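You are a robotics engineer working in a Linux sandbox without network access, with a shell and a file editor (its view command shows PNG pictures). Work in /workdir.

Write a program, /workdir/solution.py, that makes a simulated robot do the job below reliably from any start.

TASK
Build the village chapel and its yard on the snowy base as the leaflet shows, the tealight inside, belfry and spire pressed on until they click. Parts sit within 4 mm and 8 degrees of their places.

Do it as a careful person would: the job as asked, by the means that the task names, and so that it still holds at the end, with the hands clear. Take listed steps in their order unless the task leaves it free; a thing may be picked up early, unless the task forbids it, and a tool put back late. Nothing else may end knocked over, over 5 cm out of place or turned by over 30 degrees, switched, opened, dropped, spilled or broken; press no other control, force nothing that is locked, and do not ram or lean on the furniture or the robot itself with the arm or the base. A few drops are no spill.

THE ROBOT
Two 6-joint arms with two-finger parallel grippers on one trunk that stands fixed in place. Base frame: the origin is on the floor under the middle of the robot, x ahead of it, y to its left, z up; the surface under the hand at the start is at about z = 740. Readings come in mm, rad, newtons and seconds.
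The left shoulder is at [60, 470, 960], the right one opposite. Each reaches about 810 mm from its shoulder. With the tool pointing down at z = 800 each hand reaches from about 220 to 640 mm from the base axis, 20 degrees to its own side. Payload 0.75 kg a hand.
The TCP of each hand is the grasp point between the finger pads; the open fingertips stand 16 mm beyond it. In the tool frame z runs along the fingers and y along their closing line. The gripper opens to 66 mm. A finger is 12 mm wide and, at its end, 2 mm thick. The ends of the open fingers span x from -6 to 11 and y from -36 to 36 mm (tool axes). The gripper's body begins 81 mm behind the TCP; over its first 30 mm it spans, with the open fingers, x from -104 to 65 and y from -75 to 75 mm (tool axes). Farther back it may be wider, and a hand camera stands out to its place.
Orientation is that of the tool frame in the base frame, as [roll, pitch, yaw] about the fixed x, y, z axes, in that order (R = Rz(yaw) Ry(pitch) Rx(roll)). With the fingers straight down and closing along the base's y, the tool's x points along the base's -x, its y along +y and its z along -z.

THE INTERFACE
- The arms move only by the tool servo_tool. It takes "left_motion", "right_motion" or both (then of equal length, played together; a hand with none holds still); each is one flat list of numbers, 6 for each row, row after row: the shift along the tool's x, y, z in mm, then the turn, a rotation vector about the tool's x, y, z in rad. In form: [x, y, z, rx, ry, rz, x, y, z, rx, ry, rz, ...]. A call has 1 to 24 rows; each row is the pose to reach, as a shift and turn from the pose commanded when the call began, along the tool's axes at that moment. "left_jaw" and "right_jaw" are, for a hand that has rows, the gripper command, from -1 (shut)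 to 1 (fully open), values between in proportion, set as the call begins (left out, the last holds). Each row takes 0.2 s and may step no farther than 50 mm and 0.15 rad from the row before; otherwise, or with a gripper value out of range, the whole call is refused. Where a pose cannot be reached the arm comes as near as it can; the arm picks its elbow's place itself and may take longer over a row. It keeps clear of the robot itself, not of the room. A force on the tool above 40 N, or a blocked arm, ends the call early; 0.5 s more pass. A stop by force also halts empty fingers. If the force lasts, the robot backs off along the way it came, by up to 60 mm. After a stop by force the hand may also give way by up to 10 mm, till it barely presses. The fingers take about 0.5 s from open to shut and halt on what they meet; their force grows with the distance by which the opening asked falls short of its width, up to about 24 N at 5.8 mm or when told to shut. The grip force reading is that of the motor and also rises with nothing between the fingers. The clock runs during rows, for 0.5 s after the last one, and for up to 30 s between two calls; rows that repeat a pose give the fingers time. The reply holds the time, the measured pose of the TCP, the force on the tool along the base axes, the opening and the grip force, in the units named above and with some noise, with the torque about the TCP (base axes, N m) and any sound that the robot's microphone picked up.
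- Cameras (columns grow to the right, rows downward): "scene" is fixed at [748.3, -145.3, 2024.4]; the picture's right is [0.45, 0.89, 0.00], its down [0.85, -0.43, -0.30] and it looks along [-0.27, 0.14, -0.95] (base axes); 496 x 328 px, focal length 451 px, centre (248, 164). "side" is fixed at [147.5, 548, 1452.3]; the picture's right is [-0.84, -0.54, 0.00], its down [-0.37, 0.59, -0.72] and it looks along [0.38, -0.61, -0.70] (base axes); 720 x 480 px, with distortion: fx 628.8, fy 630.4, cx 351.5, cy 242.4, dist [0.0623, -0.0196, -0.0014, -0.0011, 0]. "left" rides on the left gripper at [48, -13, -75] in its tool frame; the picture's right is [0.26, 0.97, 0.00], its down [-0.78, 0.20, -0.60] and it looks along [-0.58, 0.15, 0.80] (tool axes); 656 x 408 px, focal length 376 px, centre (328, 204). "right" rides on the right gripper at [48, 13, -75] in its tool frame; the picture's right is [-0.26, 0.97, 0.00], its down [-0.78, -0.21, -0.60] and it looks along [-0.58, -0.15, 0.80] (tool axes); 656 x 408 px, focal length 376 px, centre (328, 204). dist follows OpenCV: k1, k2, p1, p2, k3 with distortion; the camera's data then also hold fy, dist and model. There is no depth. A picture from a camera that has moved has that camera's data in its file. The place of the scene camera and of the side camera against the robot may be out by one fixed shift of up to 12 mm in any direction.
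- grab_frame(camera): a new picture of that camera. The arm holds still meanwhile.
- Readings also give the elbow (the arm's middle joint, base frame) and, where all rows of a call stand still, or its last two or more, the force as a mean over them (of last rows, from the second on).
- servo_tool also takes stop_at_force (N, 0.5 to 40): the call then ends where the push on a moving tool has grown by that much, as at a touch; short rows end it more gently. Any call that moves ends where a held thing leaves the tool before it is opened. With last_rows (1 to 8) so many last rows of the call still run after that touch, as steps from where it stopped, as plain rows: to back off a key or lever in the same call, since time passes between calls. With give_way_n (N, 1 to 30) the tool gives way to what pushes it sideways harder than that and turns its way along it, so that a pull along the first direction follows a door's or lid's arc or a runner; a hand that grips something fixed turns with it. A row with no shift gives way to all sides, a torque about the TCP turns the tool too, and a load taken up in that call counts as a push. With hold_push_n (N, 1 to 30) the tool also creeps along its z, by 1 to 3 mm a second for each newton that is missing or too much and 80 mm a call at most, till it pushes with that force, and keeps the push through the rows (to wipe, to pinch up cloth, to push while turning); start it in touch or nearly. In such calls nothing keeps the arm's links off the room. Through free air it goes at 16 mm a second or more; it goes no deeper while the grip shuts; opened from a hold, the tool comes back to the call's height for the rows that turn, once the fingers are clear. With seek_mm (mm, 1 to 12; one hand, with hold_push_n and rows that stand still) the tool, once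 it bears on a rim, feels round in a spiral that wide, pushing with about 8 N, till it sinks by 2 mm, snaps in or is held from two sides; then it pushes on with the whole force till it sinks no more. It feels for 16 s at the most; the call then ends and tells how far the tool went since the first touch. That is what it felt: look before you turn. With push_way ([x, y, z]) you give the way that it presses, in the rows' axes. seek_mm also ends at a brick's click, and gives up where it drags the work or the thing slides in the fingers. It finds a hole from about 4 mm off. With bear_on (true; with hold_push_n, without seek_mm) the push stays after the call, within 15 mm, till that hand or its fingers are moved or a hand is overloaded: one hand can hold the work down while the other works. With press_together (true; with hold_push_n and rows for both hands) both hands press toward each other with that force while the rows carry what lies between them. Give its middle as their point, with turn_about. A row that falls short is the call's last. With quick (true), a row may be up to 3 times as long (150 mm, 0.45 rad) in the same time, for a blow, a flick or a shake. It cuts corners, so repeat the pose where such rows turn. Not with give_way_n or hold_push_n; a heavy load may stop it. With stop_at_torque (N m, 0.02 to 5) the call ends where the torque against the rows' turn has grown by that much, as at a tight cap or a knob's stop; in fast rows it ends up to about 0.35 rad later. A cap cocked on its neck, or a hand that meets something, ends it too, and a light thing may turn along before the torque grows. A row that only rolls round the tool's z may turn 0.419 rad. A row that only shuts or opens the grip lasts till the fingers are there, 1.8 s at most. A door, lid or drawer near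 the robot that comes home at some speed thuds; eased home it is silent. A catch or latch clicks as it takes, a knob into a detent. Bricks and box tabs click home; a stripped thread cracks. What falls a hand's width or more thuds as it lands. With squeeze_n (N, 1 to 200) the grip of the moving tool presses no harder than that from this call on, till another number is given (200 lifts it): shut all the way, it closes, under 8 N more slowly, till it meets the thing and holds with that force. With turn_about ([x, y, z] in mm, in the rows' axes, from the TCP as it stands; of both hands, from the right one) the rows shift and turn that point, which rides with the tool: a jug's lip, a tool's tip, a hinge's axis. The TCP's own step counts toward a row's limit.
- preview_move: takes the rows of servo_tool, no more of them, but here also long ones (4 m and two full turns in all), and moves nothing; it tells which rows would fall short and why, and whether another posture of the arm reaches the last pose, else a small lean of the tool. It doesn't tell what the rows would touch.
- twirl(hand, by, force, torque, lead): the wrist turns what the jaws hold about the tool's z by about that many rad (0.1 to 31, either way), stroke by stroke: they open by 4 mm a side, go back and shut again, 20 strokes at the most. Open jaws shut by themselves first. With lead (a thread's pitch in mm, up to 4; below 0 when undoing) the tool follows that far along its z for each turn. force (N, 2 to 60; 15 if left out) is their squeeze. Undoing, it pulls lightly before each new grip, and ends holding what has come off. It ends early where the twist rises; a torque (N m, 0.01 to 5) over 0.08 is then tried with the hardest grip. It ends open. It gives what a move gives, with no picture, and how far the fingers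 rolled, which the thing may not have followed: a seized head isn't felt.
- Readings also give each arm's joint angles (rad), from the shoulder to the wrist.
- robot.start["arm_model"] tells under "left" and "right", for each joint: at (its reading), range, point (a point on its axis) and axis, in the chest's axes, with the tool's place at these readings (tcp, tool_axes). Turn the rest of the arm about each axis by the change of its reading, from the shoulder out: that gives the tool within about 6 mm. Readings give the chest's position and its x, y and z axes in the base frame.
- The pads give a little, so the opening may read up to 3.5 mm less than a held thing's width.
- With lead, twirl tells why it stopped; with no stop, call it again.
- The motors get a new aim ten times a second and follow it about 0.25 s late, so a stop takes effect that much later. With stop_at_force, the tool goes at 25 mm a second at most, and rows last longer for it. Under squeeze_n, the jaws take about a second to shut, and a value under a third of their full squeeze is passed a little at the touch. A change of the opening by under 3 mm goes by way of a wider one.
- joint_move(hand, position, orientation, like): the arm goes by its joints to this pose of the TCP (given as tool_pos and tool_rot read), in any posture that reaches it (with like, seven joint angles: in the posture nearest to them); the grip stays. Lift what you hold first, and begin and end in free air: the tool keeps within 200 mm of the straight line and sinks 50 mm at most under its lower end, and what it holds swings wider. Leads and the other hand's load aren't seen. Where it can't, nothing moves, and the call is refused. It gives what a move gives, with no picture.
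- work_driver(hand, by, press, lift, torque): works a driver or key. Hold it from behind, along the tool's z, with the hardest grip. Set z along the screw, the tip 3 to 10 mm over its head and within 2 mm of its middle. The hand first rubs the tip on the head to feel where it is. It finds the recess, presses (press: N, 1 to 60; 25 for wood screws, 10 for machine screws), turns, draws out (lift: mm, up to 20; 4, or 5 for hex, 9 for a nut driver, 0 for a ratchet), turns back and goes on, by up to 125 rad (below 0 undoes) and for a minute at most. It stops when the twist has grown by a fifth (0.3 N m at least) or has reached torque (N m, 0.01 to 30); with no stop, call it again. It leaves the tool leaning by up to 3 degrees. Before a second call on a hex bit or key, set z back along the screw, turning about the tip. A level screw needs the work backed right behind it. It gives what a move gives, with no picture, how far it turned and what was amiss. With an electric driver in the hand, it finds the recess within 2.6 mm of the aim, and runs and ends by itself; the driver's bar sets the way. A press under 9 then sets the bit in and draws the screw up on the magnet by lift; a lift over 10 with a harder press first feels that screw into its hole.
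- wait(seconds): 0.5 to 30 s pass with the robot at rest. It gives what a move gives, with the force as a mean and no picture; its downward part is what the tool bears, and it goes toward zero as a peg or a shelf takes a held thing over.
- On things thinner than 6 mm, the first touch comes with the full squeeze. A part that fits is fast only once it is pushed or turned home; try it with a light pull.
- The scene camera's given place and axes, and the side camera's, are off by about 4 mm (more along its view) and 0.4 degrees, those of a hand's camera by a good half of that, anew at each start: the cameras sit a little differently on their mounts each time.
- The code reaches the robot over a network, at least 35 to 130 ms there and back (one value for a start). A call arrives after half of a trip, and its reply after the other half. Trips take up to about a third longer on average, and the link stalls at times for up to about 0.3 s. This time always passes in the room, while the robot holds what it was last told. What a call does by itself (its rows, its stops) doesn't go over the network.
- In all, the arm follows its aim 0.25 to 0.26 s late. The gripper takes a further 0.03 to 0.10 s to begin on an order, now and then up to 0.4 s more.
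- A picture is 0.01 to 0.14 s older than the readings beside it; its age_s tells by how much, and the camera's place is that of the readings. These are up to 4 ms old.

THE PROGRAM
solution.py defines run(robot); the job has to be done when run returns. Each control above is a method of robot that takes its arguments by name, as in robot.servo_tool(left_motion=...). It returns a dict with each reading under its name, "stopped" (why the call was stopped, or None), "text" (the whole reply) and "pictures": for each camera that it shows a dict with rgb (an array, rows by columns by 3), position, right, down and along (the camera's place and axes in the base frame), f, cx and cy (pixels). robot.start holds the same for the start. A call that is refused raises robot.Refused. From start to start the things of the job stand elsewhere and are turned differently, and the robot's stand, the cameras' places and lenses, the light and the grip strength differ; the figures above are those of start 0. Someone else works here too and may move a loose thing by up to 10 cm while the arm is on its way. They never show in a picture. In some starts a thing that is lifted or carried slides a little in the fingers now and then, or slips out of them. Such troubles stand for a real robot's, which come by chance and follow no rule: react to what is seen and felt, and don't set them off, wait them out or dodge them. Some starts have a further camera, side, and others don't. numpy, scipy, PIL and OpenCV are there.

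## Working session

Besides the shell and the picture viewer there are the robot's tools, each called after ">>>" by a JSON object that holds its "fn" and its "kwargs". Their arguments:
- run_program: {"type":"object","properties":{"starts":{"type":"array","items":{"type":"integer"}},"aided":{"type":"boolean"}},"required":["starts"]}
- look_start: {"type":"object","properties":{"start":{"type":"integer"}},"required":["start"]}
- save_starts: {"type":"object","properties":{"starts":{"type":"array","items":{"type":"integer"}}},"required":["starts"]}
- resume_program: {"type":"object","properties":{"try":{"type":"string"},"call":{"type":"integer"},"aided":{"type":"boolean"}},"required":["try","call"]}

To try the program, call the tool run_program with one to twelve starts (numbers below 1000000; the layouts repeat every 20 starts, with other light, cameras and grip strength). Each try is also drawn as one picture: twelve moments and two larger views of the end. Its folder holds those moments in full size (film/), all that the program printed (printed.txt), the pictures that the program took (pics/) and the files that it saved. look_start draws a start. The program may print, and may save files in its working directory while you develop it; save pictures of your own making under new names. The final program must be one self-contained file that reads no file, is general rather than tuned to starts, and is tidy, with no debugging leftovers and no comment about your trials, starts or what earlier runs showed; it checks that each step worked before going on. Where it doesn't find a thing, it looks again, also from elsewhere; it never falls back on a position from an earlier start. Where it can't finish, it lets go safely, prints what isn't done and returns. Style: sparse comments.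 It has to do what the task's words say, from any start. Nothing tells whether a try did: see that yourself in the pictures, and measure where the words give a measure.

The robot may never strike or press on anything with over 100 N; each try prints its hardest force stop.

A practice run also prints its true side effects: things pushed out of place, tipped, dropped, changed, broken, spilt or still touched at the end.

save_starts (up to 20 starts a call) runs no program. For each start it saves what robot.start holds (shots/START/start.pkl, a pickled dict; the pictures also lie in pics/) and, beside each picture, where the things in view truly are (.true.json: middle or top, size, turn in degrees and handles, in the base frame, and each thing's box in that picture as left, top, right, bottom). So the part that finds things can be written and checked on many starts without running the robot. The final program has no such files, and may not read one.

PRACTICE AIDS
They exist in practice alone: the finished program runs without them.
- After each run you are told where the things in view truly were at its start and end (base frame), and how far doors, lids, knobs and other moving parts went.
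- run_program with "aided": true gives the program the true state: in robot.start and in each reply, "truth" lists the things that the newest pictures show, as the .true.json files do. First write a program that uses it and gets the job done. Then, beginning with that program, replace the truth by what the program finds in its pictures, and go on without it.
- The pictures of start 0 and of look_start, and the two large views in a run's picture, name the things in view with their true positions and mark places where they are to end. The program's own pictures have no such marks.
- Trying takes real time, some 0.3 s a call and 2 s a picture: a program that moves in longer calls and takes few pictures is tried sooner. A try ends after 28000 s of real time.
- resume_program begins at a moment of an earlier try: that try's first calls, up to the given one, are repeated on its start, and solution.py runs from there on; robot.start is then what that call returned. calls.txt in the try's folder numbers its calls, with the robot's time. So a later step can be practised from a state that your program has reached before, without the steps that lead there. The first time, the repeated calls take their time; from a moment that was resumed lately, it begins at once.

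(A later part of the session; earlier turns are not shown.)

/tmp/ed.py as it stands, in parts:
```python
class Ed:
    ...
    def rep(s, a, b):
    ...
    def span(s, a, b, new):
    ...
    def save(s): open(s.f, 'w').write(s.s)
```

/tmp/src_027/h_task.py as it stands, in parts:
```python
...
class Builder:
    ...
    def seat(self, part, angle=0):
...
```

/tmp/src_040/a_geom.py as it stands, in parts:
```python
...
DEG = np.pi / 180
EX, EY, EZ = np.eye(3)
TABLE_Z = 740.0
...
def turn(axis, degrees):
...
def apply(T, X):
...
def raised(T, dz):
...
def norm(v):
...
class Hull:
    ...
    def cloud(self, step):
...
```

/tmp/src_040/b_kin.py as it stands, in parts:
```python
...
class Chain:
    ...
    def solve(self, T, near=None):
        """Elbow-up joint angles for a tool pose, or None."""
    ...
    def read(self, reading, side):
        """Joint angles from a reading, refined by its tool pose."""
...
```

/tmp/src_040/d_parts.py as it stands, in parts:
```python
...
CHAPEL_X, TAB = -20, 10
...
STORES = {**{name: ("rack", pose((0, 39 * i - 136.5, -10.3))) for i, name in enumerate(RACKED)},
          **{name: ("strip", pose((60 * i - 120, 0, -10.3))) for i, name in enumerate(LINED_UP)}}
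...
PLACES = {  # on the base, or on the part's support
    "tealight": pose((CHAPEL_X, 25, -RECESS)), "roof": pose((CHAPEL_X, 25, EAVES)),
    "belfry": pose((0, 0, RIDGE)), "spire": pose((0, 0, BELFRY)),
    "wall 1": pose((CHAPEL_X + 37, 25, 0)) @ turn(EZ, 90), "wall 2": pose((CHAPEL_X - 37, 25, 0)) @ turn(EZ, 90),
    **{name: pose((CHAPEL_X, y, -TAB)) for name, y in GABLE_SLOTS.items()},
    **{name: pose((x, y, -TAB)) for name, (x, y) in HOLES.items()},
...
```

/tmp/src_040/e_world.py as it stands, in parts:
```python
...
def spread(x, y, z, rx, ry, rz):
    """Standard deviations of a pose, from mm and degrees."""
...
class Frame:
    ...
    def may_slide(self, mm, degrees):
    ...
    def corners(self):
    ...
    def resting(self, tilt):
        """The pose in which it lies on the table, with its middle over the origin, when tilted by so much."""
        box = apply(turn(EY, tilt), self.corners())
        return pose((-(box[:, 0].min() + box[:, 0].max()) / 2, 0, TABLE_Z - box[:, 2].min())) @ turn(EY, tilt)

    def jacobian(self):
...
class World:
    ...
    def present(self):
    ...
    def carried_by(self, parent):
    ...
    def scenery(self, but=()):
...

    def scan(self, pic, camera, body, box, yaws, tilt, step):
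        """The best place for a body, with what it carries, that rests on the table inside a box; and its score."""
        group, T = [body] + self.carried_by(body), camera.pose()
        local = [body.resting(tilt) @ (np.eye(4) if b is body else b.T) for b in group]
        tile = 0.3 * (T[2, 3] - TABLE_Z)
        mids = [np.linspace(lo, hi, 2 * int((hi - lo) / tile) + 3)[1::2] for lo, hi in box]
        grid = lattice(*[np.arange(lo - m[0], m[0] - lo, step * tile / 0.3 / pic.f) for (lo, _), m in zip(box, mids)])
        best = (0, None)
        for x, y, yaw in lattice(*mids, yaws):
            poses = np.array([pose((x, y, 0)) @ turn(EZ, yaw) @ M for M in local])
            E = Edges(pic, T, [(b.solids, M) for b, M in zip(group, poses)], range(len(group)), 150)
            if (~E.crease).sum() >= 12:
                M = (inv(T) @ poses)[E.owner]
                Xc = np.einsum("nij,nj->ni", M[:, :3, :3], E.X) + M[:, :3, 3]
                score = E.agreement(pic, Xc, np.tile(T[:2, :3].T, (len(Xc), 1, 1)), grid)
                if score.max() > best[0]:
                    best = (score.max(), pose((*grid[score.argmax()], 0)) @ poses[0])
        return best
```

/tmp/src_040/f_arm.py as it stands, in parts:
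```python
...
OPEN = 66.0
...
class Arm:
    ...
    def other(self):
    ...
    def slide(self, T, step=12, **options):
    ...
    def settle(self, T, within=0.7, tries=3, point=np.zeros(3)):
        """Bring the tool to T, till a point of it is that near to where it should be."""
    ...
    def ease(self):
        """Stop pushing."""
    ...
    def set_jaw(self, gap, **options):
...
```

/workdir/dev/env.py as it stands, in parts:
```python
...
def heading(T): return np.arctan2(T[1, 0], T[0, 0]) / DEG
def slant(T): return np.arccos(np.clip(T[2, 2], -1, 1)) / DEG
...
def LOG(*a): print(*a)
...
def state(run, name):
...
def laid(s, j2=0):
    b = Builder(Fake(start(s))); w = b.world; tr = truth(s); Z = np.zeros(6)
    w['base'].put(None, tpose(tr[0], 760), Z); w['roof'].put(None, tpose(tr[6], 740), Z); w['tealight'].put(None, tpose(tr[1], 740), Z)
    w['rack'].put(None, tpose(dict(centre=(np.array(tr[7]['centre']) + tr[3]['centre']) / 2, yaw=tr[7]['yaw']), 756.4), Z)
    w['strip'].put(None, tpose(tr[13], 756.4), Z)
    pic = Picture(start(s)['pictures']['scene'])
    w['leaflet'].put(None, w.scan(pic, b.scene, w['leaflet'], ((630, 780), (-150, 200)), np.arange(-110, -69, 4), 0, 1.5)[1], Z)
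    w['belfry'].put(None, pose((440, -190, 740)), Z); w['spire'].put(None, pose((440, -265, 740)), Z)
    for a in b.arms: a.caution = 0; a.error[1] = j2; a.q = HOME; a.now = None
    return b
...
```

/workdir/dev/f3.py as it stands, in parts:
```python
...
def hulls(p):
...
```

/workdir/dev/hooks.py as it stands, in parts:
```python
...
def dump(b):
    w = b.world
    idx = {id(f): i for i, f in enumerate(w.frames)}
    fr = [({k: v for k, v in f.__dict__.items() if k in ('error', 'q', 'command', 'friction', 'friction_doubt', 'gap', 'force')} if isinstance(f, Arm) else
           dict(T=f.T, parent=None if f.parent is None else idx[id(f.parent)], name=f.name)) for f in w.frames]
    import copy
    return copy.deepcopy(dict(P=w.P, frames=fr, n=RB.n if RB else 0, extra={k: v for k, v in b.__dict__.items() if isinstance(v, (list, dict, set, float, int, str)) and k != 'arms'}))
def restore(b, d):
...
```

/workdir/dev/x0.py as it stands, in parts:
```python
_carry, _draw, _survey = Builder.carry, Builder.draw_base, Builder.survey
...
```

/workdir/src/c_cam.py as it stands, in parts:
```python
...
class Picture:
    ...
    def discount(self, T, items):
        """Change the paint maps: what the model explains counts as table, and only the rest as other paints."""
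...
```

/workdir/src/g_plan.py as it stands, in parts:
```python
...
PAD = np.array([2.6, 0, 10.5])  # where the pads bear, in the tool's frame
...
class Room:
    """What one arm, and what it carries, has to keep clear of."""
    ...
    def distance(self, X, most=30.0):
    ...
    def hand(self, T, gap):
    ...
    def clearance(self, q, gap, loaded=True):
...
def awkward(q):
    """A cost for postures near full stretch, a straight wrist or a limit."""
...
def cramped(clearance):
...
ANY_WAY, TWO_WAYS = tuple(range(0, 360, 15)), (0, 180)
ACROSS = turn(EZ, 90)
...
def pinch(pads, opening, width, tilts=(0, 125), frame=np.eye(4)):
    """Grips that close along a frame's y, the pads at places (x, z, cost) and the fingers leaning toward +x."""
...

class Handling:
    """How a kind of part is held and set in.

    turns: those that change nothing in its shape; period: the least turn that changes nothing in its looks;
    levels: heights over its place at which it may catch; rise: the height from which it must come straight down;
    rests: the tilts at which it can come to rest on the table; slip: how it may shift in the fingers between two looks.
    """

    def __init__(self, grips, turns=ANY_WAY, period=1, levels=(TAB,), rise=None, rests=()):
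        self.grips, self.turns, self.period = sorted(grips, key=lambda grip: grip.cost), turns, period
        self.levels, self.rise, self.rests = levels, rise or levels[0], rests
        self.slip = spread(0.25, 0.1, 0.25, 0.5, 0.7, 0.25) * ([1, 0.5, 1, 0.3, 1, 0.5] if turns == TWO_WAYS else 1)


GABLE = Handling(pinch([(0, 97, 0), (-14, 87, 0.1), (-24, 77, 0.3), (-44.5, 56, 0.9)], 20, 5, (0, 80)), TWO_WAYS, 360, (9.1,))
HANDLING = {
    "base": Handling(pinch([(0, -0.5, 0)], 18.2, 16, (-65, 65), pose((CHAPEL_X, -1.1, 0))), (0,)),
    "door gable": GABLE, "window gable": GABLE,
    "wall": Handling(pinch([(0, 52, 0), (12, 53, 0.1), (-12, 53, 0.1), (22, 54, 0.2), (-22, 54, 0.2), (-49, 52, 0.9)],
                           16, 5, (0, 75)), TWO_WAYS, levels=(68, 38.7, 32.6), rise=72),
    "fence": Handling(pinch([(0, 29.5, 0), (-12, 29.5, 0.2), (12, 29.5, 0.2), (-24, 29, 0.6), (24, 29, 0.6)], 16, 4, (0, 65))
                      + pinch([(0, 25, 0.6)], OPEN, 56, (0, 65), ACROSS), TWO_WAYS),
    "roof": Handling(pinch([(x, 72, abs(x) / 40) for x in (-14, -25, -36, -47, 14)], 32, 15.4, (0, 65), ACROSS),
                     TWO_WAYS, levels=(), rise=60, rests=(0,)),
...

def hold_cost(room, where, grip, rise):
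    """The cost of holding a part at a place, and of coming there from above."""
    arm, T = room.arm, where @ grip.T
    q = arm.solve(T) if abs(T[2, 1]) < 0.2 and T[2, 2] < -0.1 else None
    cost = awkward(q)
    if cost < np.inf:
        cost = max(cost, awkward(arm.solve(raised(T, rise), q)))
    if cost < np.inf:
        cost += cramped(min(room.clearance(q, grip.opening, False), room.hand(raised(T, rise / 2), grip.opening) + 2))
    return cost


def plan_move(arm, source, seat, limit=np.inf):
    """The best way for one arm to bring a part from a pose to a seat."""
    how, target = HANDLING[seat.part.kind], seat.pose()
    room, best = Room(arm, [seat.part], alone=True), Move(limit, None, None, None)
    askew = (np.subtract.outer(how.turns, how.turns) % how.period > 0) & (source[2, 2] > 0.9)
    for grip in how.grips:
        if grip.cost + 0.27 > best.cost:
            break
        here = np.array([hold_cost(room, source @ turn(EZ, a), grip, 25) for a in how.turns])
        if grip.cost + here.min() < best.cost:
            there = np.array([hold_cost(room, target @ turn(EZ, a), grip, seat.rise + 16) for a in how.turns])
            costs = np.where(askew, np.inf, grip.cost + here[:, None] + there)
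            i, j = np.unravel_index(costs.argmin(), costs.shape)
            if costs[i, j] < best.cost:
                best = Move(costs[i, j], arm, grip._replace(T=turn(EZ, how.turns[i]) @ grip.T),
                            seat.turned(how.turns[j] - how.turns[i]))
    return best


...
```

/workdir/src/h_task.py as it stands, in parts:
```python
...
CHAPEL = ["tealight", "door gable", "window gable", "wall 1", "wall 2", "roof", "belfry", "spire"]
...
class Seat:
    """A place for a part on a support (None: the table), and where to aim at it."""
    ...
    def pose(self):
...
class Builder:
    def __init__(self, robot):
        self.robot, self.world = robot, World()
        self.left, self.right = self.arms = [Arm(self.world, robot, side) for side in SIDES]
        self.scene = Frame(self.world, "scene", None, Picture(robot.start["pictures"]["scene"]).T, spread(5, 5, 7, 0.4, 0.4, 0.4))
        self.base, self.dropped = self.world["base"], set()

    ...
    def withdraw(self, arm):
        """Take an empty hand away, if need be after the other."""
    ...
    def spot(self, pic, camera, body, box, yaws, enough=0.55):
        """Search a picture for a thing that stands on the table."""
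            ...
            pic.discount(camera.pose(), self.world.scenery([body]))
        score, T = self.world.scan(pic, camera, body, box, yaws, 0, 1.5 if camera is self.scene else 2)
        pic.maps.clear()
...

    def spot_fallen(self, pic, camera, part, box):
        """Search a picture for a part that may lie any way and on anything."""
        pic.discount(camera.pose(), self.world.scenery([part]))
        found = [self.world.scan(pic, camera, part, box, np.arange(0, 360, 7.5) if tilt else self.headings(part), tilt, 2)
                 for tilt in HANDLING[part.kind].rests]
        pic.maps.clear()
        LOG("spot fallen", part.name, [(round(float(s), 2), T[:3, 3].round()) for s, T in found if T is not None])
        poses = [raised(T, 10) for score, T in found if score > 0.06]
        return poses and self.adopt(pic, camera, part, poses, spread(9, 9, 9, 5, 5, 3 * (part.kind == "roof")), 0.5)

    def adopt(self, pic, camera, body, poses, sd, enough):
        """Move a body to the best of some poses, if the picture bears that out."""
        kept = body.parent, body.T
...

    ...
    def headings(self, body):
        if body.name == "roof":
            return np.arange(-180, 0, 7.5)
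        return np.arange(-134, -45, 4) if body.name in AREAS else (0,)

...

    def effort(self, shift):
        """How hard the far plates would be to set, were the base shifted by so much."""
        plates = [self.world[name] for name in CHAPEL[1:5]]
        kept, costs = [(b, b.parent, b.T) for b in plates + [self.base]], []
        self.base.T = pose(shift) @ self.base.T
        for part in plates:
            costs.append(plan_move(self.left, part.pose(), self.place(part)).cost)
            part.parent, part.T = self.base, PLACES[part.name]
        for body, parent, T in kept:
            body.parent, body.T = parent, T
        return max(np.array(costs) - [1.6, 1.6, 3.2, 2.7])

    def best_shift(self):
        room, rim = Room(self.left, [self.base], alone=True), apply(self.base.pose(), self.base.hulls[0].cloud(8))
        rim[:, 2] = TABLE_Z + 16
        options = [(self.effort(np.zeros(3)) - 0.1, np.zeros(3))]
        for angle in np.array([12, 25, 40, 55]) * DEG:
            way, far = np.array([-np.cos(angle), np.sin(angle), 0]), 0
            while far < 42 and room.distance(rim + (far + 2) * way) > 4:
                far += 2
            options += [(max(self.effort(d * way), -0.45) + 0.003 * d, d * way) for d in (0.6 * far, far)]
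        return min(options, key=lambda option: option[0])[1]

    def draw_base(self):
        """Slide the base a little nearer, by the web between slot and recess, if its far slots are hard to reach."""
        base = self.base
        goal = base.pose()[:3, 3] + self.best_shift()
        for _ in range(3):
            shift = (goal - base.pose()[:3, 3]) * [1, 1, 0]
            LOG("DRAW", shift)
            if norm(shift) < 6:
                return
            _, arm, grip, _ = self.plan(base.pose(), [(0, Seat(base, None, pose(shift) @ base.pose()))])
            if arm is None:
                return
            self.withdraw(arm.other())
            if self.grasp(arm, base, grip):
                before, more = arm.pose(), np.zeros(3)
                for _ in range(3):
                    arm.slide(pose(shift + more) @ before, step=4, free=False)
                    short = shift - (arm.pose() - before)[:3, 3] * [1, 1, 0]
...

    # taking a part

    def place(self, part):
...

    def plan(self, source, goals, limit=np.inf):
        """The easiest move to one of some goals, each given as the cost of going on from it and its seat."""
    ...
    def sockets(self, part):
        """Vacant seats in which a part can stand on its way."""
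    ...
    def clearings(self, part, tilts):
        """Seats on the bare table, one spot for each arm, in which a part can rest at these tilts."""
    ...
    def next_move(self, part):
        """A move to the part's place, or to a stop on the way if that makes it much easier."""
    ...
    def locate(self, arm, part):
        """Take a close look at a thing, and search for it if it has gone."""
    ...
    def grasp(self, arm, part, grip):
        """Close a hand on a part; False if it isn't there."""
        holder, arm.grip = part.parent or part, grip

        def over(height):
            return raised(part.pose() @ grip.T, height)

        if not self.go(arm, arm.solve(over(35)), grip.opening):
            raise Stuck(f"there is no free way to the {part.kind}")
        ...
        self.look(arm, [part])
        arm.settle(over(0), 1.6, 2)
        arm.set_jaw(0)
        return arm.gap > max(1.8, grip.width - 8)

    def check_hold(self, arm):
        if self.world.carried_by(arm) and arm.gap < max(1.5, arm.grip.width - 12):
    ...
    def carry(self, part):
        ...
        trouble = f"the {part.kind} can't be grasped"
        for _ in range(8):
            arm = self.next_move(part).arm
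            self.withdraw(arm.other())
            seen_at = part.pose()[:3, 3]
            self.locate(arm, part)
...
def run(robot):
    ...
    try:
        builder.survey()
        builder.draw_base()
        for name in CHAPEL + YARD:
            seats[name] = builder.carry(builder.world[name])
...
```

```bash
cd /workdir && cat dev/ed.py && python - <<'E'
exec(open('dev/ed.py').read())
e = Ed('src/h_task.py')
e.span('    def effort(self, shift):', '    # taking a part', '''    def effort(self, shift):
        """How hard the plates would be to set on the bare base, were it shifted by so much."""
        world, costs = self.world, []
        kept = [(body, body.parent, body.T) for body in world.present()]
        for body in world.carried_by(self.base):
            body.T = None
        self.base.T = pose(shift) @ self.base.T
        for name in CHAPEL[1:5]:
            costs.append(plan_move(self.left, world["rack"].pose() @ STORES[name][1], self.place(world[name])).cost)
            world[name].parent, world[name].T = self.base, PLACES[name]
        for body, parent, T in kept:
            body.parent, body.T = parent, T
        return max(np.array(costs) - [1.6, 1.6, 3.2, 2.7])

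    def best_shift(self):
        """A short free slide that brings the base well within reach; a long one only if there is none."""
        room = Room(self.left, [self.base] + self.world.carried_by(self.base), alone=True)
        rim = apply(self.base.pose(), self.base.hulls[0].cloud(8)) * [1, 1, 0] + (TABLE_Z + 16) * EZ
        best, least = np.zeros(3), self.effort(np.zeros(3)) - 0.1
        for most, toll in ((42, 0), (100, 1.5), (150, 1.5)):
            for angle in np.array([0, 12, 25, 40, 55, 70]) * DEG:
                way, far = np.array([-np.cos(angle), np.sin(angle), 0]), 0
                while far < most and room.distance(rim + (far + 2) * way) > min(4, room.distance(rim) - 0.5):
                    far += 2
                for d in (far - 17, far):
                    fee = toll + 0.003 * d
                    if d > 0 and fee - 0.45 < least and (cost := fee + max(self.effort(d * way), -0.45)) < least:
                        best, least = d * way, cost
        return best

    def draw_base(self):
        """Slide the base nearer if its far slots are hard to reach, at first and whenever someone has moved it."""
        base, goal = self.base, None
        for _ in range(5):
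            here = base.pose()[:3, 3]
            if norm(here - self.base_left_at) > 15:
                goal = here + self.best_shift()
            self.base_left_at = here
            if goal is None or norm(goal - here) < 6:
                return
            stops = [(cost, Seat(base, None, pose(share * (goal - here)) @ base.pose())) for cost, share in ((0, 1), (2, 0.5))]
            _, arm, grip, stop = self.plan(base.pose(), stops)
            LOG("DRAW", here, goal - here, arm and (arm.side, apply(grip.T, PAD), round(180 - slant(grip.T)), stop.T[:3, 3] - here))
            if arm is None:
                return
            self.withdraw(arm.other())
            if self.grasp(arm, base, grip):
                base.T = pose(self.drag(arm, (stop.T[:3, 3] - here) * [1, 1, 0])) @ base.T
                self.base_left_at = base.pose()[:3, 3]
            arm.set_jaw(grip.opening)
            arm.slide(raised(arm.pose(), 40), free=False)
            base.may_slide(2, 1.5)
            self.locate(arm, base)

    def drag(self, arm, shift):
        """Pull along the table against friction; gives how far the hand went."""
        before, more = arm.pose(), np.zeros(3)
        for _ in range(3):
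            arm.slide(pose(shift + more) @ before, step=4, free=False)
            short = shift - (arm.pose() - before)[:3, 3] * [1, 1, 0]
            if short @ shift < 2.5 * norm(shift):
                break
            more = 0.8 * (more + short)
        arm.ease()
        return shift - short

''')
e.rep('self.base, self.dropped = self.world["base"], set()', 'self.base, self.base_left_at, self.dropped = self.world["base"], np.zeros(3), set()')
e.rep('''        for _ in range(8):
            arm = self.next_move(part).arm
''', '''        for _ in range(8):
            self.draw_base()
            arm = self.next_move(part).arm
''')
e.rep('''        builder.draw_base()
''', '')
e.save()
e = Ed('src/g_plan.py')
e.rep('''    "base": Handling(pinch([(0, -0.5, 0)], 18.2, 16, (-65, 65), pose((CHAPEL_X, -1.1, 0))), (0,)),
''', '''    "base": Handling(pinch([(CHAPEL_X, -0.5, 0)], 18.2, 16, (-65, 65), pose((0, -1.1, 0)))  # between slot and recess
                     + pinch([(-64, 0, 1), (32, 0, 1.5)], 15, 10.7, (-45, 45), pose((0, -90.7, 0))), (0,)),  # at the front edge
''')
e.save()
E
sed -n '/def effort/,/# taking/p' src/h_task.py | tail -5; cat > dev/t40.py <<'E'
exec(open('dev/env.py').read())
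import time
for s in range(20):
    b = laid(s, 0.0); base = b.base; T0 = base.T.copy(); t = time.time()
    sh = b.best_shift(); row = [f'{s} {T0[:2,3]} {heading(T0):.0f} shift {sh[:2].round()} e {b.effort(sh):.2f} t {time.time()-t:.0f}']
    base.T = pose((580 - T0[0, 3], 0, 0)) @ T0; t = time.time()
    sh = b.best_shift(); here = base.pose()[:3, 3]
    m = b.plan(base.pose(), [(c, Seat(base, None, pose(k * sh) @ base.pose())) for c, k in ((0, 1), (2, .5))])
    row.append(f'far: shift {sh[:2].round()} e {b.effort(sh):.2f} t {time.time()-t:.0f} ' + (f'{m.cost:.2f} {m.arm.side} {apply(m.grip.T, PAD).round()} lean {180 - slant(m.grip.T):.0f} {norm(m.seat.T[:3,3]-here):.0f}' if m.arm else 'NO GRIP'))
    print(' | '.join(row), flush=True)
E
timeout 570 python dev/t40.py
```

```text
class Ed:
    def __init__(s, f): s.f = f; s.s = open(f).read()
    def rep(s, a, b):
        assert s.s.count(a) == 1, (a, s.s.count(a)); s.s = s.s.replace(a, b); return s
    def span(s, a, b, new):
        assert s.s.count(a) == 1, (a, s.s.count(a)); i = s.s.index(a); j = s.s.index(b, i + 1) if b else len(s.s); s.s = s.s[:i] + new + s.s[j:]; return s
    def save(s): open(s.f, 'w').write(s.s)
            more = 0.8 * (more + short)
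        arm.ease()
        return shift - short

    # taking a part
0 [546.  -9.] -91 shift [-36.  17.] e -0.64 t 11 | far: shift [-59.  27.] e -0.52 t 25 1.55 left [-64. -91.   0.] lean 5 65
1 [502. -30.] -84 shift [-12.  17.] e -0.52 t 7 | far: shift [-75.  35.] e -0.66 t 15 1.63 left [-64. -91.   0.] lean 15 83
2 [489. -20.] -101 shift [-23.  11.] e -0.54 t 9 | far: shift [-133.    0.] e -0.75 t 25 1.78 left [-64. -91.   0.] lean 10 133
3 [541. -18.] -93 shift [-36.  17.] e -0.49 t 12 | far: shift [-76.  16.] e -0.50 t 33 2.06 right [ 32. -91.   0.] lean 10 78
4 [490. -18.] -84 shift [0. 0.] e -0.43 t 2 | far: shift [-32.  27.] e -0.14 t 11 1.58 left [-64. -91.   0.] lean 10 42
5 [486. -22.] -100 shift [-18.  15.] e -0.62 t 7 | far: shift [-109.   23.] e -0.64 t 28 1.62 left [-64. -91.   0.] lean 10 111
6 [542. -28.] -85 shift [-26.  22.] e -0.44 t 9 | far: shift [-32.  27.] e 0.55 t 10 1.60 left [-64. -91.   0.] lean 10 42
7 [532. -24.] -92 shift [-22.  31.] e -0.57 t 10 | far: shift [-75.  16.] e -0.49 t 13 1.84 left [-64. -91.   0.] lean 10 77
8 [474. -25.] -86 shift [0. 0.] e -0.56 t 2 | far: shift [-38.  18.] e 0.46 t 10 1.58 left [-64. -91.   0.] lean 10 42
9 [493. -25.] -81 shift [-23.  11.] e -0.50 t 4 | far: shift [-75.  35.] e -0.60 t 12 1.58 left [-64. -91.   0.] lean 10 83
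10 [504. -12.] -92 shift [0. 0.] e -0.43 t 2 | far: shift [-83.   0.] e -0.62 t 18 1.58 left [-64. -91.   0.] lean 10 83
11 [478.  -6.] -91 shift [0. 0.] e -0.87 t 1 | far: shift [-66.  14.] e -0.56 t 20 1.54 left [-64. -91.   0.] lean 5 67
12 [484. -24.] -100 shift [-16.   8.] e -0.48 t 7 | far: shift [-112.    0.] e -0.08 t 25 1.63 left [-64. -91.   0.] lean 15 112
13 [500. -11.] -95 shift [-4. 12.] e -0.53 t 3 | far: shift [-81.  17.] e -0.51 t 11 1.58 left [-64. -91.   0.] lean 10 83
14 [545.  -8.] -94 shift [-38.  18.] e -0.47 t 9 | far: shift [-67.  31.] e -0.50 t 19 1.54 left [-64. -91.   0.] lean 5 74
15 [479. -35.] -91 shift [0. 0.] e -0.59 t 2 | far: shift [-81.  17.] e -0.59 t 22 1.63 left [-64. -91.   0.] lean 15 83
16 [474. -24.] -94 shift [0. 0.] e -0.71 t 2 | far: shift [-100.    0.] e -0.64 t 25 1.58 left [-64. -91.   0.] lean 10 100
17 [520. -24.] -85 shift [-11.  16.] e -0.45 t 5 | far: shift [-32.  27.] e 0.10 t 10 1.58 left [-64. -91.   0.] lean 10 42
18 [534. -34.] -94 shift [-38.  18.] e -0.25 t 9 | far: shift [-87.  19.] e -0.47 t 25 1.80 left [-64. -91.   0.] lean 15 89
19 [524. -17.] -90 shift [-9. 12.] e -0.46 t 5 | far: shift [-56.  26.] e -0.40 t 30 1.58 left [-64. -91.   0.] lean 10 62
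```

```bash
cd /workdir && cat dev/xd.py dev/mk.sh dev/x0.py; ls runs/039_start69/*.pkl runs/033_*/st_*.pkl | head -30; sed -n '/def next_move/,/def locate/p' src/h_task.py; grep -n "def raised" -A4 src/a_geom.py
```

```text
exec(open('/workdir/dev/x0.py').read())
DROP = {}
_deliver = Builder.deliver
def deliver(s, arm, seat):
    f = DROP.pop(seat.part.name, None)
    if f is not None:
        way = Room(arm).route(arm.solve(seat.tool(seat.rise + 25)), arm.gap)
        path = [a + (b - a) * t for a, b in zip(way, way[1:]) for t in np.linspace(0, 1, 8)[1:]]
        P = np.array([arm.pose(q)[:3, 3] for q in path]); d = norm(P[:, :2] - P[0, :2]); k = np.argmax(d >= f * d[-1])
        arm.follow(path[:k + 1]); LOG('NOTE drop', seat.part.name, seat.part.pose()[:3, 3])
        arm.set_jaw(66); arm.set_jaw(0); s.check_hold(arm)
    return _deliver(s, arm, seat)
Builder.deliver = deliver
def dev(robot):
    b = resumed_any(robot, PATTERN); rs = np.random.RandomState(int(1000 * abs(b.base.T[0, 3])) % 10000 + SEED)
    for name in NAMES:
        DROP[name] = rs.uniform(0.15, 0.7)
        try: b.carry(b.world[name])
        except Stuck as e:
            print(name, e); b.stand_clear()
            for a in b.arms: a.picture()
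            robot.grab_frame(camera='scene')
            if name in CHAPEL: break
    b.stand_clear()
#!/bin/bash
# mk.sh [experiment file]
cd /workdir; cat src/*.py dev/hooks.py $1 > solution.py; python -c "import ast;ast.parse(open('solution.py').read())"
_carry, _draw, _survey = Builder.carry, Builder.draw_base, Builder.survey
def carry(s, part):
    try: seat = _carry(s, part)
    except Stuck as e: LOG('STUCK', e); raise
    save(s, part.name.replace(' ', '_')); return seat
def draw_base(s): _draw(s); save(s, 'drawn')
def survey(s): pickle.dump(s.robot.start, open('first.pkl', 'wb')); _survey(s); save(s, 'found')
Builder.carry, Builder.draw_base, Builder.survey = carry, draw_base, survey
runs/033_start27/st_belfry.pkl
runs/033_start27/st_door_gable.pkl
runs/033_start27/st_drawn.pkl
runs/033_start27/st_end.pkl
runs/033_start27/st_fence_1.pkl
runs/033_start27/st_fence_2.pkl
runs/033_start27/st_fence_3.pkl
runs/033_start27/st_fence_4.pkl
runs/033_start27/st_found.pkl
runs/033_start27/st_lantern.pkl
runs/033_start27/st_roof.pkl
runs/033_start27/st_snowman.pkl
runs/033_start27/st_spire.pkl
runs/033_start27/st_tall_tree.pkl
runs/033_start27/st_tealight.pkl
runs/033_start27/st_tree_1.pkl
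runs/033_start27/st_tree_2.pkl
runs/033_start27/st_wall_1.pkl
runs/033_start27/st_wall_2.pkl
runs/033_start27/st_window_gable.pkl
runs/033_start28/st_belfry.pkl
runs/033_start28/st_door_gable.pkl
runs/033_start28/st_drawn.pkl
runs/033_start28/st_end.pkl
runs/033_start28/st_fence_1.pkl
runs/033_start28/st_fence_2.pkl
runs/033_start28/st_fence_3.pkl
runs/033_start28/st_fence_4.pkl
runs/033_start28/st_found.pkl
runs/033_start28/st_lantern.pkl
    def next_move(self, part):
        """A move to the part's place, or to a stop on the way if that makes it much easier."""
        goals, rests = [(0, self.place(part))], HANDLING[part.kind].rests
        best, tiers = self.plan(part.pose(), goals), [self.sockets(part)]
        if part.pose()[2, 2] < 0.9:
            tiers = [tiers[0] or self.clearings(part, rests[:1]), self.clearings(part, [t for t in rests if t][:1])]
        for tier in tiers:
            if best.cost > 2.2 and (tier is tiers[0] or best.cost > 5):
                stops = [(self.plan(stop.pose(), goals, best.cost - 0.6).cost, stop) for stop in tier]
                stops.sort(key=lambda stop: stop[0])
                best = min(best, self.plan(part.pose(), stops, best.cost), key=lambda move: move.cost)
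                goals += stops[:1]
        if best.arm is None:
            raise Stuck(f"there is no way to hold the {part.kind}")
        LOG("PLAN", part.name, best.arm.side, best.cost, getattr(best.seat.support, "name", None), best.seat.T[:3, 3], apply(best.grip.T, PAD), best.grip.width, round(180 - slant(best.grip.T)))
        return best

    def locate(self, arm, part):
76:def raised(T, dz):
77-    return pose((0, 0, dz)) @ T
78-
79-
80-def norm(v):
```

```bash
cd /workdir && python - <<'E'
exec(open('dev/ed.py').read())
e = Ed('src/e_world.py')
e.rep('''        box = apply(turn(EY, tilt), self.corners())
        return pose((-(box[:, 0].min() + box[:, 0].max()) / 2, 0, TABLE_Z - box[:, 2].min())) @ turn(EY, tilt)
''', '''        box = apply(turn(EX, tilt), self.corners())
        return pose((0, -(box[:, 1].min() + box[:, 1].max()) / 2, TABLE_Z - box[:, 2].min())) @ turn(EX, tilt)
''')
e.rep('''    def scan(self, pic, camera, body, box, yaws, tilt, step):
        """The best place for a body, with what it carries, that rests on the table inside a box; and its score."""''',
'''    def scan(self, pic, camera, body, box, yaws, rest, step):
        """The best place inside a box for a body, with what it carries, that rests as given; and its score."""''')
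e.rep('local = [body.resting(tilt) @ (np.eye(4)', 'local = [rest @ (np.eye(4)')
e.save()

e = Ed('src/g_plan.py')
e.rep('''class Handling:
''', '''def edgewise(xs, z, opening, width):
    """Grips with the fingertips' corners on the edges of a plate that lies flat."""
    return [grip for x in xs for grip in pinch([(-5.1, z, 2), (-6.6, z, 2)], opening, width, (35, 65), pose((x, 0, 0)) @ ACROSS)]


class Handling:
''')
e.rep('''        self.slip = spread(0.25, 0.1, 0.25, 0.5, 0.7, 0.25) * ([1, 0.5, 1, 0.3, 1, 0.5] if turns == TWO_WAYS else 1)
''', '''        self.round = turns == ANY_WAY
        self.slip = spread(0.25, 0.1, 0.25, 0.5, 0.7, 0.25) * (1 if self.round else [1, 0.5, 1, 0.3, 1, 0.5])
''')
e.rep('''rests: the tilts at which it can come to rest on the table;''', '''rests: the tilts at which it may come to rest;''')
e.rep('''GABLE = Handling(pinch([(0, 97, 0), (-14, 87, 0.1), (-24, 77, 0.3), (-44.5, 56, 0.9)], 20, 5, (0, 80)), TWO_WAYS, 360, (9.1,))
''', '''LEANING = (90, 0, 20, 40, 60)
GABLE = Handling(pinch([(0, 97, 0), (-14, 87, 0.1), (-24, 77, 0.3), (-44.5, 56, 0.9)], 20, 5, (0, 80))
                 + edgewise((-45.6, 45.6), 59, 14, 9.7), TWO_WAYS, 360, (9.1,), rests=LEANING)
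''')
e.rep('''                           16, 5, (0, 75)), TWO_WAYS, levels=(68, 38.7, 32.6), rise=72),
''', '''                           16, 5, (0, 75)) + edgewise((-45.6, 45.6), 24, 14, 9.8),
                     TWO_WAYS, levels=(68, 38.7, 32.6), rise=72, rests=LEANING),
''')
e.rep('''                      + pinch([(0, 25, 0.6)], OPEN, 56, (0, 65), ACROSS), TWO_WAYS),
''', '''                      + pinch([(0, 25, 0.6)], OPEN, 56, (0, 65), ACROSS) + edgewise((0,), 25, OPEN, 56), TWO_WAYS, rests=LEANING),
''')
e.rep('''def hold_cost(room, where, grip, rise):
    """The cost of holding a part at a place, and of coming there from above."""
    arm, T = room.arm, where @ grip.T
    q = arm.solve(T) if abs(T[2, 1]) < 0.2 and T[2, 2] < -0.1 else None
    cost = awkward(q)
    if cost < np.inf:
        cost = max(cost, awkward(arm.solve(raised(T, rise), q)))
    if cost < np.inf:
        cost += cramped(min(room.clearance(q, grip.opening, False), room.hand(raised(T, rise / 2), grip.opening) + 2))
    return cost
''', '''def backed(T, far):
    """A tool's pose, moved as nearly upward as the plane between its fingers allows."""
    up = EZ - T[2, 1] * T[:3, 1]
    return pose(far * up / norm(up)) @ T


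def hold_cost(room, how, where, grip, rise):
    """The cost of holding a part at a place, and of coming there from above."""
    arm, T = room.arm, where @ grip.T
    q = arm.solve(T) if abs(T[2, 1]) < (0.2 if how.round else 0.9) and T[2, 2] < -0.1 else None
    cost = awkward(q)
    if cost < np.inf:
        cost = max(cost, awkward(arm.solve(backed(T, rise), q)))
    if cost < np.inf:
        cost += cramped(min(room.clearance(q, grip.opening, False), room.hand(backed(T, rise / 2), grip.opening) + 2))
    return cost
''')
e.rep('hold_cost(room, source @', 'hold_cost(room, how, source @')
e.rep('hold_cost(room, target @', 'hold_cost(room, how, target @')
e.rep('''% how.period > 0) & (source[2, 2] > 0.9)''', '''% how.period > 0) & (source[2, 2] > 0.9 or not how.round)''')
e.save()

e = Ed('src/h_task.py')
e.rep('box, yaws, 0, 1.5 if camera', 'box, yaws, body.resting(0), 1.5 if camera')
e.span('    def spot_fallen(', '    def adopt(', '''    def spot_fallen(self, pic, camera, part, box):
        """Search a picture for a part that may lie any way and on anything."""
        how = HANDLING[part.kind]
        pic.discount(camera.pose(), self.world.scenery([part]))
        found = [self.world.scan(pic, camera, part, box, np.arange(0, 360, 7.5) if tilt else self.headings(part),
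                                 raised(part.resting(tilt), 10), 2) for tilt in how.rests]
        pic.maps.clear()
        LOG("spot fallen", part.name, [(round(float(s), 2), T[:3, 3].round()) for s, T in found if T is not None])
        poses = [T for score, T in found if score > 0.06]
        return poses and self.adopt(pic, camera, part, poses, spread(9, 9, 9, 5, 5, 4 * (not how.round)), 0.5)

''')
e.rep('''        if body.name == "roof":
            return np.arange(-180, 0, 7.5)
''', '''        if body.name in PLACES and not HANDLING[body.kind].round:
            return np.arange(-180, 0, 7.5)
''')
e.rep('''        goals, rests = [(0, self.place(part))], HANDLING[part.kind].rests
        best, tiers = self.plan(part.pose(), goals), [self.sockets(part)]
        if part.pose()[2, 2] < 0.9:
            tiers = [tiers[0] or self.clearings(part, rests[:1]), self.clearings(part, [t for t in rests if t][:1])]
''', '''        goals, how = [(0, self.place(part))], HANDLING[part.kind]
        best, tiers = self.plan(part.pose(), goals), [self.sockets(part)]
        if how.round and part.pose()[2, 2] < 0.9:
            tiers = [tiers[0] or self.clearings(part, how.rests[:1]), self.clearings(part, [t for t in how.rests if t][:1])]
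''')
e.rep('''        holder, arm.grip = part.parent or part, grip

        def over(height):
            return raised(part.pose() @ grip.T, height)
''', '''        holder, arm.grip = part.parent or part, grip
        flat = not HANDLING[part.kind].round and part.pose()[2, 2] < 0.3

        def over(height):
            return backed(part.pose() @ grip.T, height)
''')
e.rep('''        arm.settle(over(0), 1.6, 2)
        arm.set_jaw(0)
''', '''        arm.settle(over(0), 1.6, 2)
        if flat:
            arm.slide(over(-3), free=False)
        arm.set_jaw(0)
''')
e.save()
e = Ed('dev/env.py')
e.rep('np.arange(-110, -69, 4), 0, 1.5)', "np.arange(-110, -69, 4), w['leaflet'].resting(0), 1.5)").save()
e = Ed('dev/x0.py')
e.rep("def draw_base(s): _draw(s); save(s, 'drawn')", "def draw_base(s):\n    first = not s.base_left_at.any(); _draw(s)\n    if first: save(s, 'drawn')").save()
e = Ed('dev/hooks.py')
e.rep("isinstance(v, (list, dict, set, float, int, str))", "isinstance(v, (list, dict, set, float, int, str, np.ndarray))").save()
E
sh dev/mk.sh dev/x0.py; grep -n "gable" src/d_parts.py | head
```

```text
7:GABLE_SLOTS = {"door gable": -12, "window gable": 62}
10:RACKED = ["fence 1", "fence 2", "fence 3", "fence 4", "wall 1", "wall 2", "door gable", "window gable"]
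41:def gable_shape(marks):
95:    "door gable": gable_shape([(arch(0, TAB, 60.4, 15.2), WHITE, BOTH), (arch(0, TAB, 57, 12), RED, BOTH)] + window(80.2, 10.2)),
96:    "window gable": gable_shape(window(60.1, 19.3)),
```

>>> {"fn": "run_program", "kwargs": {"starts": [82,88]}}

```text
start 82: the program ran to its end; ended at 821 s after 530 calls; force stops 0; side effects: none; picture: runs/046_start82/film.png
truly, at the start (base frame, mm): snowy base middle [489.0, -20.0, 750.0], turned -101.0 degrees; battery tealight middle [331.0, -274.0, 761.0], turned -85.0 degrees; door gable middle [548.0, 204.0, 804.0], turned -90.0 degrees; window gable middle [587.0, 204.0, 804.0], turned -90.0 degrees; chapel wall middle [470.0, 204.0, 778.0], turned -90.0 degrees; chapel wall middle [509.0, 204.0, 778.0], turned -90.0 degrees; snowy roof middle [573.0, -248.0, 784.0], turned -90.0 degrees; picket fence middle [314.0, 203.0, 766.0], turned -90.0 degrees; picket fence middle [353.0, 203.0, 766.0], turned -90.0 degrees; picket fence middle [392.0, 203.0, 766.0], turned -90.0 degrees; picket fence middle [431.0, 204.0, 766.0], turned -90.0 degrees; snowman middle [326.0, 87.0, 776.0], turned -96.0 degrees; brush tree middle [320.0, 27.0, 781.0], turned -96.0 degrees; brush tree middle [314.0, -33.0, 781.0], turned -96.0 degrees; street lantern middle [308.0, -93.0, 790.0], turned -96.0 degrees; tall brush tree middle [301.0, -152.0, 796.0], turned -96.0 degrees
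truly, at the end (base frame, mm): snowy base middle [446.0, -19.0, 750.0], turned -102.0 degrees; battery tealight middle [475.0, -4.0, 770.0], turned -111.0 degrees; door gable middle [439.0, 4.0, 807.0], turned -102.0 degrees; window gable middle [512.0, -11.0, 807.0], turned -102.0 degrees; chapel wall middle [468.0, -40.0, 792.0], turned -12.0 degrees; chapel wall middle [483.0, 32.0, 792.0], turned -12.0 degrees; snowy roof middle [476.0, -4.0, 850.0], turned -102.0 degrees; picket fence middle [401.0, -256.0, 742.0], turned -48.0 degrees; picket fence middle [353.0, 203.0, 766.0], turned -90.0 degrees; picket fence middle [392.0, 203.0, 766.0], turned -90.0 degrees; picket fence middle [431.0, 204.0, 766.0], turned -90.0 degrees; snowman middle [397.0, -59.0, 779.0], turned -102.0 degrees; brush tree middle [531.0, 72.0, 784.0], turned -101.0 degrees; brush tree middle [442.0, -116.0, 784.0], turned -102.0 degrees; street lantern middle [416.0, 61.0, 793.0], turned -27.0 degrees; tall brush tree middle [497.0, -111.0, 799.0], turned 123.0 degrees
Stopped, because there is no way to hold the fence. Not in place: fence 1, fence 2, fence 3, fence 4.

start 88: the program ran to its end; ended at 1095 s after 710 calls; force stops 0; side effects: none; picture: runs/046_start88/film.png
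truly, at the start (base frame, mm): snowy base middle [474.0, -25.0, 750.0], turned -86.0 degrees; battery tealight middle [384.0, -282.0, 761.0], turned -99.0 degrees; door gable middle [528.0, 209.0, 804.0], turned -85.0 degrees; window gable middle [567.0, 212.0, 804.0], turned -85.0 degrees; chapel wall middle [450.0, 203.0, 778.0], turned -85.0 degrees; chapel wall middle [489.0, 206.0, 778.0], turned -85.0 degrees; snowy roof middle [573.0, -248.0, 784.0], turned -90.0 degrees; picket fence middle [295.0, 190.0, 766.0], turned -85.0 degrees; picket fence middle [334.0, 193.0, 766.0], turned -85.0 degrees; picket fence middle [373.0, 196.0, 766.0], turned -85.0 degrees; picket fence middle [412.0, 199.0, 766.0], turned -85.0 degrees; snowman middle [304.0, 63.0, 776.0], turned -91.0 degrees; brush tree middle [303.0, 3.0, 781.0], turned -91.0 degrees; brush tree middle [302.0, -57.0, 781.0], turned -91.0 degrees; street lantern middle [301.0, -117.0, 790.0], turned -91.0 degrees; tall brush tree middle [300.0, -177.0, 796.0], turned -91.0 degrees
truly, at the end (base frame, mm): snowy base middle [477.0, -26.0, 750.0], turned -87.0 degrees; battery tealight middle [500.0, -5.0, 770.0], turned 62.0 degrees; door gable middle [464.0, -6.0, 807.0], turned -87.0 degrees; window gable middle [538.0, -2.0, 807.0], turned -87.0 degrees; chapel wall middle [503.0, -42.0, 792.0], turned 3.0 degrees; chapel wall middle [499.0, 32.0, 792.0], turned 3.0 degrees; snowy roof middle [501.0, -4.0, 849.0], turned -87.0 degrees; picket fence middle [442.0, -141.0, 769.0], turned -177.0 degrees; picket fence middle [398.0, -70.0, 769.0], turned -87.0 degrees; picket fence middle [391.0, 41.0, 769.0], turned -87.0 degrees; picket fence middle [428.0, 84.0, 769.0], turned 3.0 degrees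; snowman middle [440.0, -78.0, 779.0], turned -87.0 degrees; brush tree middle [536.0, 84.0, 784.0], turned 72.0 degrees; brush tree middle [498.0, -121.0, 784.0], turned 123.0 degrees; street lantern middle [427.0, 43.0, 793.0], turned -9.0 degrees; tall brush tree middle [550.0, -102.0, 799.0], turned -147.0 degrees
The chapel and its yard are built.
```

```bash
cd /workdir && grep -E "DRAW|LOST|spot fallen|merits|STOPPED|STUCK|BACK" runs/046_start82/log.txt runs/046_start88/log.txt | grep -v "NOTE pivot" | grep -vE "merits \[[0-9. ]+\] $" | cut -c1-260; n=$(grep -n "PLAN fence 1" runs/046_start82/log.txt | head -1 | cut -d: -f1); tail -n +$n runs/046_start82/log.txt | cut -c1-210 | head -60
```

```text
runs/046_start82/log.txt:[25 48s] DRAW [493.13 -26.99 760.08] [-42.   0.   0.] ('right', array([-20. ,  -1.1,  -0.5]), 20, array([-42.,   0.,   0.]))
runs/046_start82/log.txt:[522 627s]   STOPPED stopped in row 19 (right hand): the held thing left the tool; the commanded pose is now the measured one
runs/046_start82/log.txt:[523 627s] LOST fence 1 [ 468.52 -278.72  916.35]
runs/046_start82/log.txt:[527 667s] spot fallen fence 1 [(0.34, array([ 419., -248.,  752.])), (0.3, array([ 590., -336.,  750.])), (0.31, array([ 420., -347.,  751.])), (0.21, array([ 395., -271.,  751.])), (0.26, array([ 419., -250.,  752.]))]
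runs/046_start82/log.txt:[529 682s] STUCK there is no way to hold the fence
[507 609s] PLAN fence 1 right 1.55 base [113. -42. -10.] [12.  -0.  29.5] 4 45
[508 611s]   move right True at [273.5 153.5 820.4] miss [ 0.23 -0.62  1.1 ] dq [ 0. -6.  8. -3. -5.  1.] F [-2.4 -8.8  1.7] gap 65.6
[509 611s]   view 509_0 right fence 1:46/50 rack:85/85 |u| 0.9 moved [-0.92 -0.37  0.06  0.17 -0.05 -0.05]
[509 612s] PLAN fence 1 right 1.56 base [113. -42. -10.] [12.  -0.  29.5] 4 45
[510 614s]   move right True at [319.9 176.4 816.2] miss [ 1.01  0.75 -0.16] dq [-0.  4. -6. -4. -1.  4.] F [-0.6 -1.1  1.6] gap 15.9
[511 614s]   view 511_0 right fence 1:32/37 rack:30/30 |u| 1.1 moved [ 0.3  -0.49 -0.18  0.17 -0.01  0.07]
[512 615s]   move right True at [318.5 175.6 794.7] miss [-0.02  0.23  1.38] dq [-0. -1. -2. -0.  4. -1.] F [0.2 0.6 1.6] gap 15.9
[513 615s]   move right True at [318.  175.1 790.3] miss [-0.5  -0.32 -0.01] dq [-0. -0. -1. -2.  5.  0.] F [-2.1 -4.9  2. ] gap 15.9
[514 616s]   move right True at [319.1 175.9 783.5] miss [0.56 0.51 2.17] dq [-0. -4.  4.  6. -5. -8.] F [-2.6 -3.7  2. ] gap 15.9
[515 617s]   view 515_0 right fence 1:32/36 |u| 0.3 moved [-0.04 -0.07  0.02 -0.01  0.01  0.07]
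[516 617s]   move right True at [319.1 175.9 783. ] miss [0.56 0.47 1.63] dq [-0. -3.  3.  5. -6. -7.] F [-2.1 -3.4  1.3] gap 15.9
[517 618s]   move right True at [319.1 175.8 782.9] miss [0.55 0.45 1.55] dq [-0. -3.  3.  5. -6. -7.] F [-1.5 -4.1  1.6] gap 15.9
[519 619s]   move right True at [318.9 175.8 795.6] miss [ 0.25 -0.23 -1.42] dq [ 1.  3. -2. -8. -0.  3.] F [ 3.6  7.4 -3.4] gap 3.1
[520 620s]   move right True at [317.4 175.8 817.1] miss [-1.24 -0.26 -1.87] dq [ 1.  3. -2. -2.  5. -1.] F [ 4.8  6.2 -2.1] gap 3.1
[522 627s]   STOPPED stopped in row 19 (right hand): the held thing left the tool; the commanded pose is now the measured one
[522 627s]   text ['heard: thud', 'stopped in row 19 (right hand): the held thing left the tool; the commanded pose is now the measured one'] {'heard': 'thud'}
[522 627s]   move right False at [ 450.8 -277.   954.5] miss [  84.5  -154.39  133.11] dq [-443. -323. -107.  462.  246.  464.] F [ 1.8  1.5 -2.3] gap 0.3
[523 627s] LOST fence 1 [ 468.52 -278.72  916.35]
[525 629s]   move right True at [ 449.1 -274.1  984.5] miss [-0.58  1.31  0.6 ] dq [ 0. -3. -0.  8. -3. -0.] F [-0.5 -0.6 -3. ] gap 16.0
[526 630s]   move right True at [ 411.6 -296.6  972.9] miss [ 0.53 -0.27 -0.82] dq [-3.  1.  1.  2. -3.  0.] F [1.  0.4 2.9] gap 66.0
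[527 667s] spot fallen fence 1 [(0.34, array([ 419., -248.,  752.])), (0.3, array([ 590., -336.,  750.])), (0.31, array([ 420., -347.,  751.])), (0.21, array([ 395., -271.,  751.])), (0.26, array([ 419., -250.,
[527 667s]   view 527_0 right fence 1:162/166 |u| 1.2 moved [ 1.23 -7.62 -0.95  2.12 -3.28  0.19]
[527 667s]   view 527_1 right fence 1:121/153 |u| 1.0 moved [-0.03  1.34  0.03  4.93 -0.03 -0.05]
[527 668s]   view 527_2 right fence 1:24/64 |u| 1.0 moved [-8.52 -0.06  1.06 -1.4  -1.65  0.46]
[527 668s]   view 527_3 right fence 1:61/141 |u| 2.0 moved [ 0.13 -9.29 -5.23  0.95  7.95  1.51]
[527 668s]   view 527_4 right fence 1:100/136 |u| 2.1 moved [ -0.33 -12.37 -11.21   4.16  -1.73  -2.07]
[527 668s] merits [0.92 0.72 0.21 0.38 0.69] 
[527 668s]   view 527_5 right fence 1:162/166 |u| 1.2 moved [ 1.23 -7.62 -0.95  2.12 -3.28  0.19]
[528 680s]   move right True at [ 386.1 -297.   815.2] miss [ 0.25 -0.16  0.48] dq [ 1.  0. -3. -5.  4.  1.] F [0.5 0.1 1.7] gap 66.0
[529 681s]   view 529_0 right fence 1:104/143 |u| 1.0 moved [-0.13 -1.72  0.43 -0.6   0.07  0.22]
[529 682s] STUCK there is no way to hold the fence
[530 685s]   move right True at [ 391.1 -441.1 1154.2] miss [-0.41  0.86 -0.87] dq [ 5. -0.  3. -3. -0. -1.] F [ 0.1  1.7 -2.3] gap 66.0
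[530 685s] saved end
```

```bash
cd /workdir && cat > dev/t41.py <<'E'
exec(open('dev/env.py').read())
b = state('046_start82', 'end'); p = b.world['fence 1']; how = HANDLING['fence']
print(p.pose(), apply(p.pose(), p.corners())[:, 2].min(), apply(p.pose(), p.corners())[:, 2].max())
for arm in b.arms[1:]:
    room = Room(arm, [p], alone=True)
    for g in how.grips:
        if g.cost < 2: continue
        for a in (0, 180):
            T = p.pose() @ turn(EZ, a) @ g.T
            if T[2, 2] > -0.1: continue
            q = arm.solve(T)
            print(arm.side, a, round(180 - slant(g.T)), apply(g.T, PAD), 'awk %.2f' % awkward(q), 'hand %.2f' % room.hand(T, g.opening), [round(float(min(hold_cost(room, how, s.pose() @ turn(EZ, k), g, 26) for k in (0, 180))), 1) for s in [b.place(p)] + b.sockets(p)])
E
python dev/t41.py; ls runs/046_start82/v | tail -4
```

```text
[[   0.67   -0.02   -0.75  420.38]
 [  -0.75   -0.01   -0.67 -248.43]
 [   0.01    1.     -0.03  742.82]
 [   0.      0.      0.      1.  ]] 739.5702160110034 744.9847788642712
right 180 35 [-0.  -5.1 25. ] awk inf hand -22.01 [0.5, inf, 0.5, inf, inf]
right 180 35 [-0.  -6.6 25. ] awk inf hand -20.51 [0.5, inf, 0.5, inf, inf]
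right 180 35 [-0.  -5.1 25. ] awk inf hand -0.18 [0.4, inf, inf, inf, inf]
right 180 35 [-0.  -6.6 25. ] awk inf hand 1.32 [0.4, inf, inf, inf, inf]
right 180 40 [-0.  -5.1 25. ] awk inf hand -9.11 [0.6, inf, 0.5, inf, inf]
right 180 40 [-0.  -6.6 25. ] awk inf hand -7.61 [0.6, inf, 0.5, inf, inf]
right 180 40 [-0.  -5.1 25. ] awk inf hand -0.21 [0.5, inf, inf, inf, inf]
right 180 40 [-0.  -6.6 25. ] awk inf hand 1.29 [0.5, inf, inf, inf, inf]
right 180 45 [-0.  -5.1 25. ] awk inf hand 1.57 [0.7, inf, 0.5, inf, inf]
right 180 45 [-0.  -6.6 25. ] awk inf hand 3.06 [0.7, inf, 0.5, inf, inf]
right 180 45 [-0.  -5.1 25. ] awk inf hand -0.18 [0.6, inf, inf, inf, inf]
right 180 45 [-0.  -6.6 25. ] awk inf hand 1.32 [0.6, inf, inf, inf, inf]
right 180 50 [-0.  -5.1 25. ] awk inf hand 1.50 [0.8, inf, 0.5, inf, inf]
right 180 50 [-0.  -6.6 25. ] awk inf hand 3.00 [0.8, inf, 0.5, inf, inf]
right 180 50 [-0.  -5.1 25. ] awk inf hand -0.09 [0.7, inf, inf, inf, inf]
right 180 50 [-0.  -6.6 25. ] awk inf hand 1.41 [0.7, inf, inf, inf, inf]
right 180 55 [-0.  -5.1 25. ] awk inf hand 1.48 [1.0, inf, 0.5, inf, inf]
right 180 55 [-0.  -6.6 25. ] awk inf hand 2.98 [1.0, inf, 0.5, inf, inf]
right 180 55 [-0.  -5.1 25. ] awk inf hand 0.05 [0.7, inf, inf, inf, inf]
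right 180 55 [-0.  -6.6 25. ] awk inf hand 1.55 [0.7, inf, inf, inf, inf]
right 180 60 [-0.  -5.1 25. ] awk inf hand 1.49 [1.1, inf, inf, inf, inf]
right 180 60 [-0.  -6.6 25. ] awk inf hand 2.99 [1.1, inf, inf, inf, inf]
right 180 60 [-0.  -5.1 25. ] awk inf hand 0.24 [inf, inf, inf, inf, inf]
right 180 60 [-0.  -6.6 25. ] awk inf hand 1.74 [inf, inf, inf, inf, inf]
right 180 65 [-0.  -5.1 25. ] awk 0.75 hand 1.56 [inf, inf, inf, inf, inf]
right 180 65 [-0.  -6.6 25. ] awk 0.74 hand 3.06 [inf, inf, inf, inf, inf]
right 180 65 [-0.  -5.1 25. ] awk 0.70 hand 0.48 [inf, inf, inf, inf, inf]
right 180 65 [-0.  -6.6 25. ] awk 0.68 hand 1.98 [inf, inf, inf, inf, inf]
0527_5.jpg
0527_5.pkl
0529_0.jpg
0529_0.pkl
```

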